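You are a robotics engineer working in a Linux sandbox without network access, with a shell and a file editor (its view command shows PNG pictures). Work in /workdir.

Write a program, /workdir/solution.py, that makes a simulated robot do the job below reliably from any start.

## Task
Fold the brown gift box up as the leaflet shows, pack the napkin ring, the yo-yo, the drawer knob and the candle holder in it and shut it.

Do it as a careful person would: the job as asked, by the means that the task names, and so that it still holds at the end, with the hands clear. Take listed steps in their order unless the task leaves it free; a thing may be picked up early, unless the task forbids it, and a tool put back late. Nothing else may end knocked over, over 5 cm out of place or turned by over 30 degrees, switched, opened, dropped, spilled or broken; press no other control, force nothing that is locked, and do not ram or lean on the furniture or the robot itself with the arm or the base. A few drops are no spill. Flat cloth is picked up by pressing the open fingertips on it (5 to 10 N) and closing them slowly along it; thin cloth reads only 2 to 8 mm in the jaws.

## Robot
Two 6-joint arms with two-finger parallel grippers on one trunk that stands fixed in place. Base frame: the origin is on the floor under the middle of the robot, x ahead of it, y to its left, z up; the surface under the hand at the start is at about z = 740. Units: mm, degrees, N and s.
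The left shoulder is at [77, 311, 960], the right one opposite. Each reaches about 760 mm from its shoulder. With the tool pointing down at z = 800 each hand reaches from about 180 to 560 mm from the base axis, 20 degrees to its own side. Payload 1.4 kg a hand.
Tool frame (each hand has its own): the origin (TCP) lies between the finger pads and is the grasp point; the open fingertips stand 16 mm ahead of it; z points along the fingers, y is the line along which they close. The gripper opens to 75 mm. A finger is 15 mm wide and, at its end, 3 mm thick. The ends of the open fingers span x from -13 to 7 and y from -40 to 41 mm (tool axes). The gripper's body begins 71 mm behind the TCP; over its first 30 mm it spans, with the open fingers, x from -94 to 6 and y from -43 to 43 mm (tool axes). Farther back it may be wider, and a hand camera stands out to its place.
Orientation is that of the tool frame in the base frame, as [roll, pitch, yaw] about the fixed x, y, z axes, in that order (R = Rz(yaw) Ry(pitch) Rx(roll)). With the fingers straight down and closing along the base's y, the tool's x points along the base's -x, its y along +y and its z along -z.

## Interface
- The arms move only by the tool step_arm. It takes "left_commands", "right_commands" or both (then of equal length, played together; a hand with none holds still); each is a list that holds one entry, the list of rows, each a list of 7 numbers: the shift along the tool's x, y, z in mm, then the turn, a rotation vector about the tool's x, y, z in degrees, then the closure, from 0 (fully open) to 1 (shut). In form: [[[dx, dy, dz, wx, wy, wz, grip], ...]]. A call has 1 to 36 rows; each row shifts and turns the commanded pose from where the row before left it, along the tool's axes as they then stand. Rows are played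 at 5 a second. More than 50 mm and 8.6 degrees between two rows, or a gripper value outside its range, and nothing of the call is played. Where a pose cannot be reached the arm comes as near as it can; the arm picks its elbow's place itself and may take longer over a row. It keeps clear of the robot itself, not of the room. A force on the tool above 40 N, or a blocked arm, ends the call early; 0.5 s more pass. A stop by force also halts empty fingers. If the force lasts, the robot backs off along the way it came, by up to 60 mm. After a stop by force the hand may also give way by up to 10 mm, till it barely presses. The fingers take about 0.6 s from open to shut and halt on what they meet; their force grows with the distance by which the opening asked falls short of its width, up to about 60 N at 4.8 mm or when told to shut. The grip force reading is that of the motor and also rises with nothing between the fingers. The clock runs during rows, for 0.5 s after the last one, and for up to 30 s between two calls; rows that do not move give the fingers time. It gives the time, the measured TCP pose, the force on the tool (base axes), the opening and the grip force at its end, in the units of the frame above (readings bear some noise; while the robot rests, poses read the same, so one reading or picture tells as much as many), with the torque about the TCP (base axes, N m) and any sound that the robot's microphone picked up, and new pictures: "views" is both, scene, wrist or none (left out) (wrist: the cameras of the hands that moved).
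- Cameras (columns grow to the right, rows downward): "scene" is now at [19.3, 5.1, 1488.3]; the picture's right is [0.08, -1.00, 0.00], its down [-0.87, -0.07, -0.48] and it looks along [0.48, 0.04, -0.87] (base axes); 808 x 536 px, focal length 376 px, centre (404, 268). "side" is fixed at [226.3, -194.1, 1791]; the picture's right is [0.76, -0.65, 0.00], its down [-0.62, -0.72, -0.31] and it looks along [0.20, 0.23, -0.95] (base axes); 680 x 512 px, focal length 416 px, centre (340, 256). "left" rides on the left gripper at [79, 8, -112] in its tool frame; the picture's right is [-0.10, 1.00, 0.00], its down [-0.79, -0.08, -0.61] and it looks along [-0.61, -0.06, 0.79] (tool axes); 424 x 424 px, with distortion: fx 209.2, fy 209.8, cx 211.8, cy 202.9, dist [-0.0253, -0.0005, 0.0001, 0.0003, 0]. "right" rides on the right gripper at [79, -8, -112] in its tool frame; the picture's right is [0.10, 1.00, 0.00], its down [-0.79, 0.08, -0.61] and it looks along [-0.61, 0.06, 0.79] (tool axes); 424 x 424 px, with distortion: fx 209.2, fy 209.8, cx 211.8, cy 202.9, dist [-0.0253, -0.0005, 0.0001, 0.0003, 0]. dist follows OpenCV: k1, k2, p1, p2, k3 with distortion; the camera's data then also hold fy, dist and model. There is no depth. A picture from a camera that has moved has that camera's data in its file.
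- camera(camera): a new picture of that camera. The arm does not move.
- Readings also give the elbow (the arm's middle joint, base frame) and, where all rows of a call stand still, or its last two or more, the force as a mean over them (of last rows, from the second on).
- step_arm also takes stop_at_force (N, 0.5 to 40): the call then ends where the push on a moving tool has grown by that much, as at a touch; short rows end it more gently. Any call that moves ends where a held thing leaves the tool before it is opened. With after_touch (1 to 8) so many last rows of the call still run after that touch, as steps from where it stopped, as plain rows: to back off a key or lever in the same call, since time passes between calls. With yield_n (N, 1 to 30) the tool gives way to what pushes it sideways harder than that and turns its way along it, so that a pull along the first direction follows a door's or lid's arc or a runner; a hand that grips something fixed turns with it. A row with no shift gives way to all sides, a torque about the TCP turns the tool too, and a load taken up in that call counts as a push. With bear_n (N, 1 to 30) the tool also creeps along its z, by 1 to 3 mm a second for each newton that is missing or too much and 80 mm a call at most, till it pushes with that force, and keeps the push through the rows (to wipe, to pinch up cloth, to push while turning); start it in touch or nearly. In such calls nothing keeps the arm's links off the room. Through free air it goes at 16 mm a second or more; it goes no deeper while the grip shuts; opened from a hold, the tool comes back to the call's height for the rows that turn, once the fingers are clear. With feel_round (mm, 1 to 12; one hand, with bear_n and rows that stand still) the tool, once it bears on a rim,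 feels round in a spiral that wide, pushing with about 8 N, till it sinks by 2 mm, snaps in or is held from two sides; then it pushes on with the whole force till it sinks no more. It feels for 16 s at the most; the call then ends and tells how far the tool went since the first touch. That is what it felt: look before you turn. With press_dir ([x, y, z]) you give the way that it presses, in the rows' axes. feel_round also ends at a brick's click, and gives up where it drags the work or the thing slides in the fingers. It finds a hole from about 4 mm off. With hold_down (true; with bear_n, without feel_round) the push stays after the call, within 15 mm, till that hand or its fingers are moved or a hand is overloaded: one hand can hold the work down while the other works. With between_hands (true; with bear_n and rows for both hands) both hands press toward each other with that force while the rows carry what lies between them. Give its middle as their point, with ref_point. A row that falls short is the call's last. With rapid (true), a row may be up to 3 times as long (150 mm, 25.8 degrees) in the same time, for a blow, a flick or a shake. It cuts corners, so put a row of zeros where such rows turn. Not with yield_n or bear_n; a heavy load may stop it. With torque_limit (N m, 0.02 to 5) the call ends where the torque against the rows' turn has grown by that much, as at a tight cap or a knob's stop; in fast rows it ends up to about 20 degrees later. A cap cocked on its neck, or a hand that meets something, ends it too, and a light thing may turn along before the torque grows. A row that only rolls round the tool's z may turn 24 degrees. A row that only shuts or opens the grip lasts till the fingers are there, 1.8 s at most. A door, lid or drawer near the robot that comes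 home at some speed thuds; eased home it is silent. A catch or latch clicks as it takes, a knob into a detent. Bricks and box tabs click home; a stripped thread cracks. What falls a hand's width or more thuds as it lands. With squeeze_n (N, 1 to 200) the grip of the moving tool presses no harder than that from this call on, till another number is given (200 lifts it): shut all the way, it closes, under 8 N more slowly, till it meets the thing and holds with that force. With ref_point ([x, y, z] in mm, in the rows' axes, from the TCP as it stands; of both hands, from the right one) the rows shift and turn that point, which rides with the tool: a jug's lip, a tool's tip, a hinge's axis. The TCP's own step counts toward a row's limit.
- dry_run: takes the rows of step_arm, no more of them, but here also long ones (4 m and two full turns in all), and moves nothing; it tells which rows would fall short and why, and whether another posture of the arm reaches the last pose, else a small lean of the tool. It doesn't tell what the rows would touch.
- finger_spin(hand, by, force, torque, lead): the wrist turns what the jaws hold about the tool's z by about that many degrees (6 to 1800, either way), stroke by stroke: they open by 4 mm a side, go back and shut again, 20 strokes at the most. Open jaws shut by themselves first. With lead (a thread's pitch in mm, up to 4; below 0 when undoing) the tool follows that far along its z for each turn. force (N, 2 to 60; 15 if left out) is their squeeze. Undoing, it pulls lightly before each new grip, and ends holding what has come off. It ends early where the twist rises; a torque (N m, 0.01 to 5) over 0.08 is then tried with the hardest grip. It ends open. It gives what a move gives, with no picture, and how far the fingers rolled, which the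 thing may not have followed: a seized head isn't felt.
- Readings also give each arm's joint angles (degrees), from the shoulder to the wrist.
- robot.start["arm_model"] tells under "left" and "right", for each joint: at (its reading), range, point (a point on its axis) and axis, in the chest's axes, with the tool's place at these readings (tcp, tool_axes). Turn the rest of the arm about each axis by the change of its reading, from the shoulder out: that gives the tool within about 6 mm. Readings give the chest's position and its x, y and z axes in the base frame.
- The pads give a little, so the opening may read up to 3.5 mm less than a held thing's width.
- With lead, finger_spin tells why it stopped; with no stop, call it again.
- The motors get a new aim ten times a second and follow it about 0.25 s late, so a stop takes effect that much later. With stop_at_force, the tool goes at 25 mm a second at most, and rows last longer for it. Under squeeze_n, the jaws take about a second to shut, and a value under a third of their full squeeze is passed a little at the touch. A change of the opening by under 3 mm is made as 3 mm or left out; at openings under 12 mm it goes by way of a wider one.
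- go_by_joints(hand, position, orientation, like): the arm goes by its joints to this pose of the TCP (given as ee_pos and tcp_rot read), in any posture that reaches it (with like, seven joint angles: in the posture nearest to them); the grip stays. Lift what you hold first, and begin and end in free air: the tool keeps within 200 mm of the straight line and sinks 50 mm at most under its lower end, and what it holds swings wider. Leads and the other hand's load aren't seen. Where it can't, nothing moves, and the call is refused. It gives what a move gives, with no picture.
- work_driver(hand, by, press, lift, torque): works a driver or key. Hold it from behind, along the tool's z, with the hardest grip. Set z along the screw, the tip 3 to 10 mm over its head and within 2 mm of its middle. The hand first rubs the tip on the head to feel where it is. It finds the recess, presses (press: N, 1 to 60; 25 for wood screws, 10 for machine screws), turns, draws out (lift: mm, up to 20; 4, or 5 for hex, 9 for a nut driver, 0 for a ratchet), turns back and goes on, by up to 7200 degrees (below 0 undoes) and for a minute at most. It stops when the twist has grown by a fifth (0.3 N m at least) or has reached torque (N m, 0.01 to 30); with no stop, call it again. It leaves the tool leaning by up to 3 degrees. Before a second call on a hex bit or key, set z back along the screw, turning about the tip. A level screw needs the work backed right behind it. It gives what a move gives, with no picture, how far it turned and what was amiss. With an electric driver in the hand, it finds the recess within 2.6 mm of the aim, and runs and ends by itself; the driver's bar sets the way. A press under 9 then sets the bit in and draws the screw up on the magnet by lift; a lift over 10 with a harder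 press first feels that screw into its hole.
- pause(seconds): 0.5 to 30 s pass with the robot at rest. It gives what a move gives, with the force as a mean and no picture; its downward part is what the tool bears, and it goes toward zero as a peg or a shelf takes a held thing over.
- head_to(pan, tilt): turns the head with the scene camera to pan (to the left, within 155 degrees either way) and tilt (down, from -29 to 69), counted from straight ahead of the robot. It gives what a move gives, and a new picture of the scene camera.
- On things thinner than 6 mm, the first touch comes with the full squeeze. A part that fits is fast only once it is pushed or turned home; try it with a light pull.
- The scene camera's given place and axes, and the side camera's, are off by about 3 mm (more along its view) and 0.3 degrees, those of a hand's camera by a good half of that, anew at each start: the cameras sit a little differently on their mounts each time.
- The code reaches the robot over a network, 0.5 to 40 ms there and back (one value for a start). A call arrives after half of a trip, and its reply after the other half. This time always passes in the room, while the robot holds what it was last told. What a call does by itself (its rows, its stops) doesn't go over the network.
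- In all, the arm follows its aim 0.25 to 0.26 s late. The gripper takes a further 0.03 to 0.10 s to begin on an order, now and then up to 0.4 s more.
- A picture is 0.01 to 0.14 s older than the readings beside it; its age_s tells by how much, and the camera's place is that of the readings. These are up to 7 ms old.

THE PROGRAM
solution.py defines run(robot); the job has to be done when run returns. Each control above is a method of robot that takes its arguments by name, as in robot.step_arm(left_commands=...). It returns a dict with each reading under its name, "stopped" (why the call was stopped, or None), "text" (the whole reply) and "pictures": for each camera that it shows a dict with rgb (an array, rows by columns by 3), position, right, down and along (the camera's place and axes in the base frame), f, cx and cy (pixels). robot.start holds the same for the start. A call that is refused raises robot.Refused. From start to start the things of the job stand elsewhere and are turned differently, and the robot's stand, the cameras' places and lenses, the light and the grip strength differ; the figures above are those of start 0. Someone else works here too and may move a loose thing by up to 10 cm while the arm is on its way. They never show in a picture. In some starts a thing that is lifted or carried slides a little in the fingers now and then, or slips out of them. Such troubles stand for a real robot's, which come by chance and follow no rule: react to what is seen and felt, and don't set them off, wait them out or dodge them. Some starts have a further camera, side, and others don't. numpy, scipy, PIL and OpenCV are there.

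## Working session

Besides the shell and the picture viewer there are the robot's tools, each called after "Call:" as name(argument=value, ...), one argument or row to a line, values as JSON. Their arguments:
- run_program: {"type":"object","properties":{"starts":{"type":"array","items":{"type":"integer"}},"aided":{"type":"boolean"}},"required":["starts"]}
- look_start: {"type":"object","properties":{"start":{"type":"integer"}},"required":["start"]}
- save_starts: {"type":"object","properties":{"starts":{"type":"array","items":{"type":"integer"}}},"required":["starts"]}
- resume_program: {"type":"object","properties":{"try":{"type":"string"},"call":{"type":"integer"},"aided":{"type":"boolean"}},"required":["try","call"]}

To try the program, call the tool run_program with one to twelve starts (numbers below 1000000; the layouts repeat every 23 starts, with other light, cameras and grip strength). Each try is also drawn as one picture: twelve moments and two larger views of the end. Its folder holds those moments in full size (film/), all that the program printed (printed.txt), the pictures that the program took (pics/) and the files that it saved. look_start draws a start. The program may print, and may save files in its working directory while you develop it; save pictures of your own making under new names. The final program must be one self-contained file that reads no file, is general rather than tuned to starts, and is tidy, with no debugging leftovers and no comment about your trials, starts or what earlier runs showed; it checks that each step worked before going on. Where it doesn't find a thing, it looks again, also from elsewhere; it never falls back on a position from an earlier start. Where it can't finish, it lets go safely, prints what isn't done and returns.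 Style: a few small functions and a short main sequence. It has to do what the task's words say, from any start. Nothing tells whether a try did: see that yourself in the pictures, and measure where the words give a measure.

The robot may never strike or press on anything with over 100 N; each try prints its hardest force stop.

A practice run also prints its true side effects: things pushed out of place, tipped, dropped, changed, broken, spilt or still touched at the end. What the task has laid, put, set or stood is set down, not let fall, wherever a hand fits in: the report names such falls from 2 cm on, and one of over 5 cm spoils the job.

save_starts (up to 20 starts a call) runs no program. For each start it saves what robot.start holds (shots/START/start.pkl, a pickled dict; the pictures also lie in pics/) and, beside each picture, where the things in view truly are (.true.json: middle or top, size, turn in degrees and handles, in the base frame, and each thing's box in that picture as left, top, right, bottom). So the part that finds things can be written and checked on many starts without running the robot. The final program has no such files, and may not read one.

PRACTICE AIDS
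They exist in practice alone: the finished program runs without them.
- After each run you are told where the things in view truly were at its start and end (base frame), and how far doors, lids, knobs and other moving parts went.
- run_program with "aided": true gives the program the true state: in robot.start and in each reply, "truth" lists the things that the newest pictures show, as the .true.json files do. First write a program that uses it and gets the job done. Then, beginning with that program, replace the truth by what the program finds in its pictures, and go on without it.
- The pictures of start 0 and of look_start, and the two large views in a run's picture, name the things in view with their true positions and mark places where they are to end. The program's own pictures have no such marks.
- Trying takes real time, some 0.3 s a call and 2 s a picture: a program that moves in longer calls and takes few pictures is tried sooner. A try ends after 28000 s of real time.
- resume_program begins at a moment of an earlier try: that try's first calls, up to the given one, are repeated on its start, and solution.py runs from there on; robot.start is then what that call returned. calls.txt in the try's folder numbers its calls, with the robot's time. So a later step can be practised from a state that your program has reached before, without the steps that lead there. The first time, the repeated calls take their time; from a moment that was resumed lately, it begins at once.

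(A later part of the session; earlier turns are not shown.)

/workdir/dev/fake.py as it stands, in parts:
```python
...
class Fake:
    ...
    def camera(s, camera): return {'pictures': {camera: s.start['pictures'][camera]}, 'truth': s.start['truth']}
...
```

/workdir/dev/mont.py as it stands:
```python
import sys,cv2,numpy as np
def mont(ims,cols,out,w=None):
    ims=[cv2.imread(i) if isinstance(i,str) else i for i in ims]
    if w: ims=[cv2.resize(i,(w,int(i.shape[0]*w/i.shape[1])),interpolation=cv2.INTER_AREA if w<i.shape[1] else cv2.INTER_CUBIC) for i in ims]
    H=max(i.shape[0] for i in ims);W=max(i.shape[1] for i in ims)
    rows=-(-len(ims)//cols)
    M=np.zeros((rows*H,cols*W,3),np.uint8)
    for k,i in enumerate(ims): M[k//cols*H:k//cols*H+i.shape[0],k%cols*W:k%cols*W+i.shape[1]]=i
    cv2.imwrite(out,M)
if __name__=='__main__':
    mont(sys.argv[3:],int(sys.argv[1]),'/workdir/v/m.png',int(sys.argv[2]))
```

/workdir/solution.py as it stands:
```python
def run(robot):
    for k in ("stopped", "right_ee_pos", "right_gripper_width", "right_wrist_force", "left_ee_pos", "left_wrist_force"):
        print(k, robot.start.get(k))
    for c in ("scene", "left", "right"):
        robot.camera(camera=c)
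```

Call:
resume_program(
  try="139_start124",
  call=648,
  aided=true,
)

```text
start 124: the program ran to its end; ended at 1187 s after 3 calls; force stops 0; side effects: gift box lid is still touched; gift box flap is still touched; gift box roll is still touched; picture: runs/142_start124/film.png
truly, at the start (base frame, mm): brown gift box middle [408.0, -135.0, 741.0], turned -64.0 degrees; napkin ring middle [454.0, 169.0, 754.0], turned 12.0 degrees; brown gift box inside top [409.0, -134.0, 743.0], turned -64.0 degrees; yo-yo middle [358.0, 172.0, 754.0], turned 93.0 degrees; drawer knob middle [327.0, -356.0, 753.0], turned -112.0 degrees; candle holder middle [425.0, -428.0, 753.0], turned -164.0 degrees; brown gift box left front ear middle [280.0, -70.0, 741.0], turned to -0.0 degrees (shut 90.0, open 0.0); brown gift box left side middle [358.0, -32.0, 741.0], turned to 0.0 degrees (shut 90.0, open 0.0); brown gift box inner wall middle [286.0, -194.0, 741.0], turned to 0.0 degrees (shut 90.0, open 0.0); brown gift box left back ear middle [433.0, 4.0, 741.0], turned to 0.0 degrees (shut 90.0, open 0.0); brown gift box wall top middle [309.0, -183.0, 741.0], turned to -0.0 degrees (shut 90.0, open 0.0); brown gift box right front ear middle [379.0, -276.0, 741.0], turned to -0.0 degrees (shut 90.0, open 0.0); brown gift box front wall middle [332.0, -172.0, 741.0], turned to -0.0 degrees (shut 90.0, open 0.0); brown gift box right side middle [457.0, -238.0, 741.0], turned to 0.0 degrees (shut 90.0, open 0.0); brown gift box back wall middle [484.0, -98.0, 741.0], turned to -0.0 degrees (shut 90.0, open 0.0); brown gift box left lid wing middle [512.0, 30.0, 741.0], turned to 0.0 degrees (shut 90.0, open 0.0)
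truly, at the end (base frame, mm): brown gift box middle [338.0, -8.0, 741.0], turned 180.0 degrees; napkin ring middle [325.0, 12.0, 757.0], turned -46.0 degrees; yo-yo middle [286.0, -14.0, 757.0], turned 135.0 degrees; candle holder middle [360.0, -30.0, 756.0], turned 141.0 degrees; brown gift box wall top middle [338.0, 50.0, 786.0], turned to 90.6 degrees (shut 90.0, open 0.0); brown gift box lid flap middle [338.0, 39.0, 810.0], turned to 88.6 degrees (shut 90.0, open 0.0); brown gift box front wall middle [338.0, 54.0, 764.0], turned to 90.0 degrees (shut 90.0, open 0.0); brown gift box inner wall middle [338.0, 47.0, 764.0], turned to 88.5 degrees (shut 90.0, open 0.0); brown gift box lid middle [338.0, -20.0, 807.0], turned to 74.2 degrees (shut 90.0, open 0.0); brown gift box right front ear middle [275.0, 51.0, 764.0], turned to 89.8 degrees (shut 90.0, open 0.0); brown gift box right lid wing middle [253.0, -12.0, 792.0], turned to 100.0 degrees (shut 90.0, open 0.0); brown gift box right side middle [246.0, -7.0, 764.0], turned to 89.3 degrees (shut 90.0, open 0.0); brown gift box left lid wing middle [421.0, -12.0, 793.0], turned to 102.9 degrees (shut 90.0, open 0.0); brown gift box left side middle [429.0, -8.0, 764.0], turned to 89.3 degrees (shut 90.0, open 0.0); brown gift box back wall middle [337.0, -71.0, 764.0], turned to 84.7 degrees (shut 90.0, open 0.0); brown gift box right back ear middle [271.0, -66.0, 764.0], turned to 89.1 degrees (shut 90.0, open 0.0)
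truly, parts that move: brown gift box left front ear turns from 90 (shut) to 0 (open) degrees: -0 at the start, -0 to -0 on the way, -0 at the end; brown gift box left side turns from 90 (shut) to 0 (open) degrees: 0 at the start, 0 to 89.3 on the way, 89.3 at the end; brown gift box inner wall turns from 90 (shut) to 0 (open) degrees: 0 at the start, 0 to 91.1 on the way, 88.5 at the end; brown gift box left back ear turns from 90 (shut) to 0 (open) degrees: 0 at the start, 0 to 0 on the way, 0 at the end; brown gift box wall top turns from 90 (shut) to 0 (open) degrees: -0 at the start, -0 to 90.6 on the way, 90.6 at the end; brown gift box right front ear turns from 90 (shut) to 0 (open) degrees: -0 at the start, -0 to 90.5 on the way, 89.8 at the end; brown gift box front wall turns from 90 (shut) to 0 (open) degrees: -0 at the start, -0 to 90.5 on the way, 90 at the end; brown gift box right side turns from 90 (shut) to 0 (open) degrees: 0 at the start, 0 to 89.3 on the way, 89.3 at the end
stopped None
right_ee_pos [320.0, 24.7, 824.7]
right_gripper_width 53.2
right_wrist_force [-2.4, 0.8, 9.1]
left_ee_pos [351.6, 65.0, 795.3]
left_wrist_force [0.9, -2.3, 15.8]
```

```bash
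cd /workdir && python3 - <<'EOF'
import cv2,glob,numpy as np,sys,pickle
sys.path.insert(0,'dev')
from mont import mont
ims=[]
for r in ('141','142'):
    for c in ('scene','left','right'):
        im=cv2.imread(sorted(glob.glob(f'runs/{r}_*/pics/*_{c}.png'))[-1])
        im=im[170:370,300:500] if c=='scene' else im[20:330,57:367]
        ims.append(cv2.resize(im,(480,480),interpolation=cv2.INTER_CUBIC))
mont(ims,3,'v/m.png')
EOF
```

```text
(no output)
```

View /workdir/v/m.png

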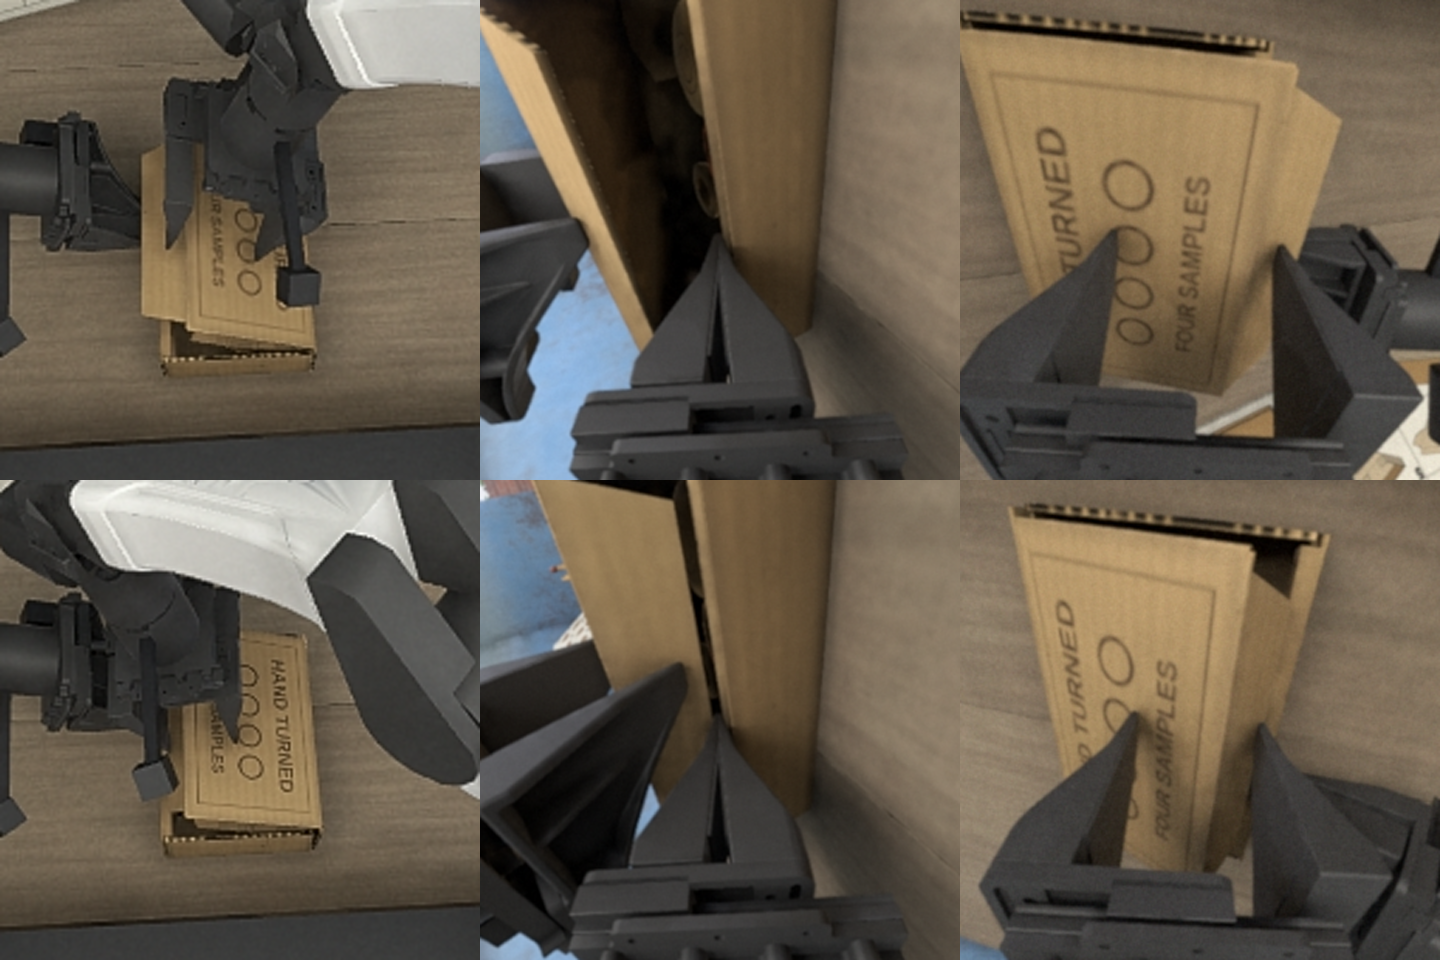

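```bash
cd /workdir && cat > dev/peek.py <<'EOF'
def run(robot):
    import pickle
    pickle.dump({k: v for k, v in robot.start.items()}, open('state.pkl', 'wb'))
    try: robot.camera(camera='side')
    except Exception as e: print(e)
    for pan in (10,):
        pass
EOF
cp dev/peek.py solution.py; python3 - <<'EOF'
import cv2,glob,numpy as np
a=cv2.imread(sorted(glob.glob('runs/142_*/pics/*_scene.png'))[-1])[190:330,290:450]
b=cv2.imread(sorted(glob.glob('runs/142_*/pics/*_left.png'))[-1])
c=cv2.imread(sorted(glob.glob('runs/142_*/pics/*_right.png'))[-1])
g=lambda im:((cv2.resize(im,(im.shape[1]*600//im.shape[0],600),interpolation=cv2.INTER_CUBIC)/255.)**.6*255).astype('u1')
cv2.imwrite('v/m.png',np.hstack([g(a),g(b),g(c)]))
EOF
```

```text
(no output)
```

View /workdir/v/m.png

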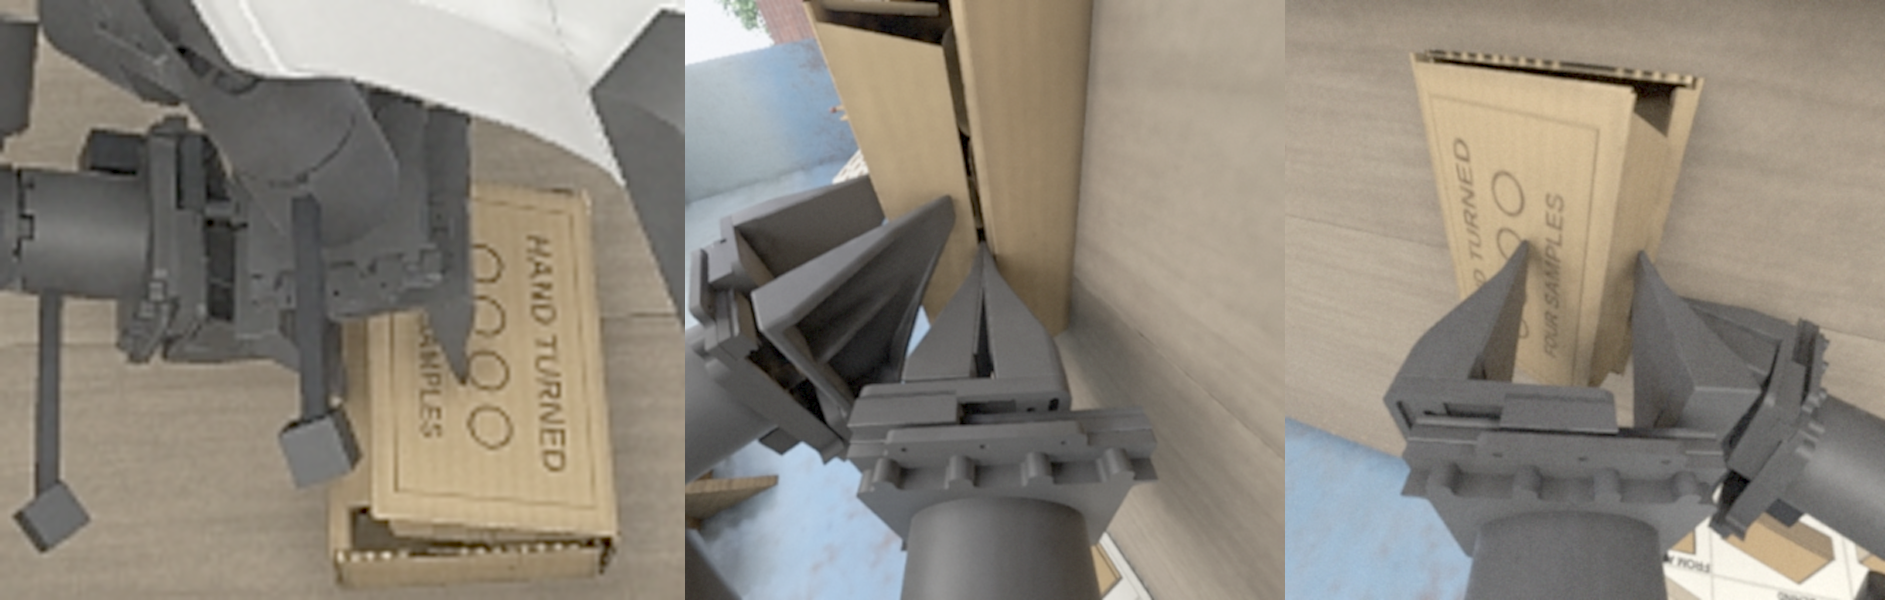

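```bash
cd /workdir && cat fin.sh mk.sh && wc -l src/* && cat src/a_core.py
```

```text
#!/bin/bash
cd /workdir; cat src/[a-d]_*.py > solution.py; python3 -m py_compile solution.py
#!/bin/bash
cd /workdir; cat src/[a-c]_*.py src/z_dev.py src/y_job.py "$@" dev/guard.py > solution.py; python3 -m py_compile solution.py
  364 src/a_core.py
  340 src/b_eye.py
  537 src/c_task.py
   20 src/d_run.py
   45 src/y_job.py
  114 src/z_dev.py
 1420 total
"""Fold a mailer box from its flat blank, pack four things in it and shut it.

Millimetres, degrees and newtons throughout. The box's own frame has its origin under the
middle of the floor, y toward the lid and z up.
"""
import re
from collections import namedtuple
from contextlib import suppress
from functools import lru_cache, partial

import cv2
import numpy as np
from scipy.ndimage import median_filter
from scipy.optimize import least_squares, linear_sum_assignment
from scipy.spatial.transform import Rotation


class Failed(Exception):
    """A step did not work and could not be put right."""


# ---------------------------------------------------------------- geometry

TABLE = 740.0
X, Y, Z = np.eye(3)
SIDE = {"left": 1, "right": -1}
OTHER = {"left": "right", "right": "left"}


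def cs(angle):
    return np.array([np.cos(np.radians(angle)), np.sin(np.radians(angle))])


def azimuth(v):
    return np.degrees(np.arctan2(v[1], v[0]))


def wrap(angle):
    return (angle + 180) % 360 - 180


def rot(axis, angle):
    (x, y, z), (c, s) = axis, cs(angle)
    return c * np.eye(3) + s * np.array([[0, -z, y], [z, 0, -x], [-y, x, 0]]) + (1 - c) * np.outer(axis, axis)


def rotvec(R):
    return Rotation.from_matrix(R).as_rotvec(degrees=True)


def matrix(v):
    return Rotation.from_rotvec(v, degrees=True).as_matrix()


def tool(heading, toward=0, tilt=0):
    """The tool pointing down with its camera toward one azimuth, then leant toward another."""
    return rot(np.r_[cs(toward + 90), 0], tilt) @ rot(Z, heading) @ np.diag([1.0, -1, -1])


TIP = np.array([0, 0, 16.0])

# The point `tip` of the tool is at `at`, the jaws are `gap` apart and the tool exerts `push`.
Way = namedtuple("Way", "at R gap push tip", defaults=(0, np.zeros(3), TIP))


def backed(way, distance):
    return way._replace(at=way.at - distance * way.R[:, 2])


class Frame:
    """A frame on the table; a mirrored one turns the right hand's moves into the left hand's."""

    def __init__(self, x, y, yaw, mirror=1):
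        self.origin, self.yaw, self.mirror = np.array([x, y, TABLE]), yaw, mirror
        self.R = rot(Z, yaw) * (1, mirror, 1)

    def at(self, x, y, z=0):
        return self.origin + self.R @ (x, y, z)

    def local(self, point):
        return (point - self.origin) @ self.R

    def sub(self, x, y, yaw=0, mirror=1):
        return Frame(*self.at(x, y)[:2], self.yaw + self.mirror * yaw, self.mirror * mirror)

    def side(self, hand):
        """This frame, with its x toward the given hand."""
        return self if hand == "right" else self.sub(0, 0, 180, -1)

    def way(self, at, R, gap=0, push=(0, 0, 0), tip=TIP):
        flip = (1, self.mirror, 1)
        return Way(self.at(*at), self.R @ R * flip, gap, self.R @ push, np.multiply(tip, flip))


# ---------------------------------------------------------------- the arms

JOINT_RANGE = np.array([[-148, -88, 14, -88, 2, -118], [173, 118, 175, 88, 178, 118]])
STIFFNESS = np.array([80, 80, 80, 17, 15, 15.0])  # N m / rad
FRICTION = np.array([0.3, 1.2, 0.95, 0.55, 0.7, 0.58])  # how far a joint trails its aim
BACKLASH = np.array([0.25, 0.1, 0, 0.25, 0.2, 0.35])
FLEX = 0.12  # share of a joint's yielding that its reading does not show
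HULL = np.array([(88, 0, -120, 30), (-84, 48, -61, 32), (-84, -48, -61, 32), (-19, 28, -47, 55), (-19, -28, -47, 55),
                 (-45, 0, -160, 50), (0, 0, 0, 42)])  # balls round the gripper
BODY = (147, 850)  # the robot's base lies behind this x and below this z


def forward(hand, q):
    s = SIDE[hand]
    R = rot(Z, -s * q[0])
    p = np.array([60, 300 * s, 960]) + R @ (20, 0, 0)
    for bend, link in ((q[1], (0, 0, 264)), (q[2] - 90, (245, 0, 60)), (q[3], (74, 0, 0))):
        R = R @ rot(Y, bend)
        p = p + R @ link
    R = R @ rot(Z, s * (q[4] - 90)) @ rot(X, -s * q[5])
    return p + R @ (166.3, 0, -44), R @ rot(Y, 90)


def inverse(hand, p, R):
    s = SIDE[hand]
    wrist = p - R @ (44, 0, 166.3) - (60, 300 * s, 960)
    L = rot(Z, -azimuth(wrist)) @ R
    swing, pitch = np.degrees(np.arcsin(L[1, 2])), azimuth((L[0, 2], -L[2, 2]))
    M = (rot(Y, pitch) @ rot(Z, swing)).T @ L
    reach = np.array([np.hypot(*wrist[:2]) - 20, wrist[2]]) - 74 * cs(-pitch)
    a, b, c = 264, np.hypot(245, 60), np.hypot(*reach)
    shoulder, elbow = np.degrees(np.arccos(np.clip(
        [(a * a + c * c - b * b) / (2 * a * c), (a * a + b * b - c * c) / (2 * a * b)], -1, 1)))
    q2, q3 = 90 - azimuth(reach) - shoulder, 180 + azimuth((245, 60)) - elbow
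    return np.array([-s * azimuth(wrist), q2, q3, pitch + 90 - q2 - q3, 90 + s * swing,
                     -s * azimuth((-M[2, 0], M[1, 0]))])


def sag(q):
    """How far the joints bend under the arm's weight beyond what they read."""
    upper, fore, wrist = cs(q[1])[1], cs(q[1] + q[2] - 103.8)[0], cs(q[1] + q[2] + q[3] - 90)[0]
    return np.array([0, 0.5 * upper + 0.35 * fore + 0.1 * wrist, 0.3 * fore + 0.09 * wrist, 0.7 * wrist, 0, 0])


def yielding(hand, q, way):
    """How far each joint's aim must lead for the tool to exert way.push."""
    if not way.push.any():
        return np.zeros(6)
    points = np.array([p + R @ way.tip for p, R in (forward(hand, q + d) for d in np.eye(7, 6) * 0.01)])
    return np.degrees((points[:6] - points[6]) @ way.push / 1000 / np.radians(0.01) / STIFFNESS)


class Arm:
    """Turns true poses of one tool into rows that allow for the joints' offsets, friction and softness."""

    def __init__(self, hand, reading):
        self.hand, self.offset, self.shift, self.views = hand, np.zeros(6), np.zeros(3), []
        self.sense = np.zeros(6)
        self.read(reading)
        self.restart(self.width)

    def read(self, reading):
        R = Rotation.from_euler("xyz", reading[self.hand + "_tcp_rot"], degrees=True).as_matrix()
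        self.q = inverse(self.hand, np.array(reading[self.hand + "_ee_pos"]), R)
        self.width = reading[self.hand + "_gripper_width"]
        self.holding = self.width > 15 and reading[self.hand + "_finger_force"] > 5

    def restart(self, gap):
        """Go on from where the arm is read, which is now its aim."""
        self.aim, self.lead = self.q, np.zeros(6)
        self.settle()
        self.way = Way(self.point(), self.pose()[1], gap)

    def bent(self):
        """The true joint angles, but for their offsets."""
        return self.q + sag(self.q) - BACKLASH * self.sense - FLEX * self.lead

    def pose(self):
        p, R = forward(self.hand, self.bent() + self.offset)
        return p + self.shift, R

    def point(self, tip=TIP):
        p, R = self.pose()
        return p + R @ tip

    def error(self):
        return self.point(self.way.tip) - self.way.at

    def joints(self, way):
        q = inverse(self.hand, way.at - way.R @ way.tip - self.shift, way.R) - self.offset
        return q - sag(q)

    def strain(self, ways):
        """How far, in degrees and halves of a millimetre, the worst of the ways intrudes on the margins of the arm's limits."""
        worst = 0
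        for way in ways:
            q = self.joints(way)
            for q in (q, q + yielding(self.hand, q, way)):
                p, R = forward(self.hand, q)
                body = np.hypot(*np.maximum((p + HULL[:, :3] @ R.T)[:, ::2] - BODY, 0).T) - HULL[:, 3]
                room = np.r_[q - JOINT_RANGE[0] - (0, 0, 8, 0, 0, 0), JOINT_RANGE[1] - q, body / 2]
                worst = max(worst, np.linalg.norm(np.maximum(10 - room, 0)))
        return worst

    def choose(self, plan, options):
        """The first option whose ways plan(option) are well within reach, else the one that comes nearest."""
        return min(options, key=lambda option: self.strain(plan(option)))

    def settle(self):
        """Let the next move begin from where the freely hanging arm has come to rest."""
        self.goal = self.q - BACKLASH * self.sense

    def rows(self, way):
        q = self.joints(way)
        self.sense = np.clip(self.sense + (q - self.goal) / 0.15, -1, 1)
        self.goal, self.way, self.lead = q, way, yielding(self.hand, q, way)
        p0, R0 = forward(self.hand, self.aim)
        q = q + (1 + FLEX) * self.lead + (FRICTION + BACKLASH) * self.sense
        self.aim = np.clip(q, JOINT_RANGE[0] + 1, JOINT_RANGE[1] - 1)
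        p1, R1 = forward(self.hand, self.aim)
        shift, turn = p1 - p0, rotvec(R0.T @ R1)
        n = int(max(np.linalg.norm(shift) / 49, np.linalg.norm(turn) / 8.4)) + 1
        grip = float(np.clip(1 - way.gap / 75, 0, 1))
        return [[*map(float, shift @ R0 @ matrix(turn * k / n) / n), *map(float, turn / n), grip] for k in range(n)]

    def steps(self, ways, speed):
        """The ways cut into steps of one row each."""
        last, out = self.way, []
        for way in ways:
            start, turn = last.at + last.R @ (way.tip - last.tip), rotvec(last.R.T @ way.R)
            n = int(max(np.linalg.norm(way.at - start) / speed, np.linalg.norm(turn) / min(speed / 2.5, 7),
                        np.linalg.norm(way.push - last.push) / 3)) + 1
            out += [Way(start + (way.at - start) * u, last.R @ matrix(turn * u), way.gap,
                        last.push + (way.push - last.push) * u, way.tip) for u in np.arange(1, n + 1) / n]
            last = way
        return out


class Hands:
    """Moves the two arms along ways."""

    def __init__(self, robot):
        self.robot, self.arm = robot, {hand: Arm(hand, robot.start) for hand in SIDE}
        self.heard, self.lost = "", set()

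    def read(self, reply):
        self.heard += reply["text"]
        for arm in self.arm.values():
            arm.read(reply)

    def play(self, ways, speed=35, wait=2, **limits):
        """Take one hand or both along their ways, at so many millimetres a row."""
        steps = {hand: self.arm[hand].steps(ways[hand], speed) for hand in ways}
        rows = {hand: [row for step in steps[hand] for row in self.arm[hand].rows(step)] for hand in ways}
        count = max(map(len, rows.values())) + wait
        for each in rows.values():
            each += [[0] * 6 + each[-1][6:]] * (count - len(each))
        for k in range(0, count, 36):
            reply = self.robot.step_arm(**{hand + "_commands": [rows[hand][k:k + 36]] for hand in rows}, **limits)
            self.read(reply)
            if reply["stopped"] or "out of reach" in reply["text"]:
                goals = {hand: self.arm[hand].way for hand in (SIDE if reply["stopped"] else ways)}
                for hand, goal in goals.items():
                    self.arm[hand].restart(goal.gap)
                    self.lost.add(hand)
                emptied = re.search(r"row (\d+) \((\w+) hand\): the held thing left", reply["text"])
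                if not emptied or goals[emptied[2]].gap == 0:
                    raise Failed("an arm was stopped")
                done = k + int(emptied[1]) - 1  # the open jaws only brushed the card
                return self.play({hand: steps.get(hand, [])[done:] + [goals[hand]] for hand in goals}, speed, wait, **limits)

    def move(self, hand, ways, speed=35, wait=2, **limits):
        self.play({hand: ways}, speed, wait, **limits)

    def hover(self, hand, way, speed=35):
        """Go to a way in free air, exactly."""
        arm = self.arm[hand]
        self.move(hand, [way], speed)
        if np.linalg.norm(arm.error()) > 2:
            arm.settle()
            self.move(hand, [way])

    def touch(self, hand, way, force):
        """Come down on a surface and press on it; this tells the tool's true height."""
        arm, pressing = self.arm[hand], way._replace(push=-force * Z)
        self.move(hand, [way._replace(at=way.at - 2 * Z), pressing._replace(at=way.at - 2 * Z)], 4)
        error = way.at[2] - arm.point(way.tip)[2]
        if abs(error) > 12:
            raise Failed(f"the {hand} hand did not come down where it should")
        arm.shift[2] += error
        arm.way, arm.goal = pressing, arm.joints(way)

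    def crank(self, hand, path, start, end):
        """Follow path(angle, force) round a hinge, just ahead of the finger and as hard as it takes to keep up."""
        arm, aims, force, inward = self.arm[hand], [start], 3, np.zeros(3)
        points = {angle: path(angle, 0).at for angle in range(start, end + 1)}
        while len(aims) < 45 and aims.count(end) < 3 and aims.count(aims[-1]) < 12:
            tip = arm.point()
            reached = min(points, key=lambda angle: np.linalg.norm(points[angle] - tip))
            force = np.clip(force + 0.11 * (aims[-1] - reached), 1, 12)
            inward = 0.7 * inward + 0.25 * (points[reached] - tip)
            aims.append(np.clip(reached + 9, aims[-1], end))
            way = path(aims[-1], force)
            self.move(hand, [way._replace(push=way.push + inward)], 3, wait=1)
        return force

    def steer(self, ways, most=8):
        """Follow the ways against a load, adding to their push whatever it takes to stay on them."""
        extra = {hand: np.zeros(3) for hand in ways}
        for step in zip(*ways.values()):
            for _ in range(4):
                self.play({hand: [way._replace(push=way.push + extra[hand])] for hand, way in zip(ways, step)}, 5, 1)
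                for hand in ways:
                    extra[hand] -= 0.18 * self.arm[hand].error()
                    extra[hand] *= most / max(np.linalg.norm(extra[hand]), most)
                if all(np.linalg.norm(self.arm[hand].error()) < 3 for hand in ways):
                    break

    def bear(self, hand, way, force):
        """Set a fingertip down on a narrow place and press on it."""
        self.travel(hand, way._replace(at=way.at + 20 * Z), 100)
        self.steer({hand: [way._replace(at=way.at + 6 * Z), way._replace(push=-6 * Z)]})
        self.move(hand, [way._replace(push=-force * Z)])

    def rise(self, hand, height=75):
        """Stop pushing and go straight up to a height above the table."""
        arm = self.arm[hand]
        free = arm.way._replace(push=np.zeros(3))
        if free.at[2] < TABLE + height - 1 or arm.way.push.any():
            self.move(hand, [free, free._replace(at=np.r_[free.at[:2], max(TABLE + height, free.at[2])])], 15)

    def travel(self, hand, way, height=75):
        """Go up, over to above the way, and down to it."""
        self.rise(hand, height)
        if way.at[2] < TABLE + height:
            self.move(hand, [way._replace(at=np.r_[way.at[:2], TABLE + height])], wait=0)
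        self.hover(hand, way, 20)

    def let_go(self, hand, gap=30):
        """Stop pushing, open the jaws and draw them back along the fingers."""
        way = self.arm[hand].way._replace(push=np.zeros(3))
        self.move(hand, [way] * 5 + [way._replace(gap=gap)] * 4 + [backed(way._replace(gap=gap), 50)], 15, squeeze_n=200)

    def withdraw(self, hand, height=75):
        """Leave the work to the other hand and the cameras."""
        arm = self.arm[hand]
        away = Way(np.array([310, 420 * SIDE[hand], TABLE + 180]), tool(180), arm.way.gap)
        if np.linalg.norm(arm.way.at - away.at) > 1:
            self.rise(hand, height)
            self.move(hand, [away])
        if hand in self.lost:
            p, R = forward(hand, arm.aim)
            self.read(self.robot.go_by_joints(hand=hand, position=p.tolist(),
                                              orientation=Rotation.from_matrix(R).as_euler("xyz", degrees=True).tolist()))
            self.lost.remove(hand)

    def clear(self):
        """Take both hands away, the one that holds the card last."""
        for hand in sorted(SIDE, key=lambda hand: self.arm[hand].way.push.any()):
            self.withdraw(hand)

    def recover(self):
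        """After a mishap: let go of whatever is held, back off and take the hands away."""
        for _ in range(3):
            with suppress(Failed):
                for hand, arm in self.arm.items():
                    if arm.point()[2] < TABLE + 100:
                        self.let_go(hand, 70 if arm.way.gap else np.clip(arm.width + 12, 15, 75))
                return self.clear()
        raise Failed("the hands cannot get clear")
```

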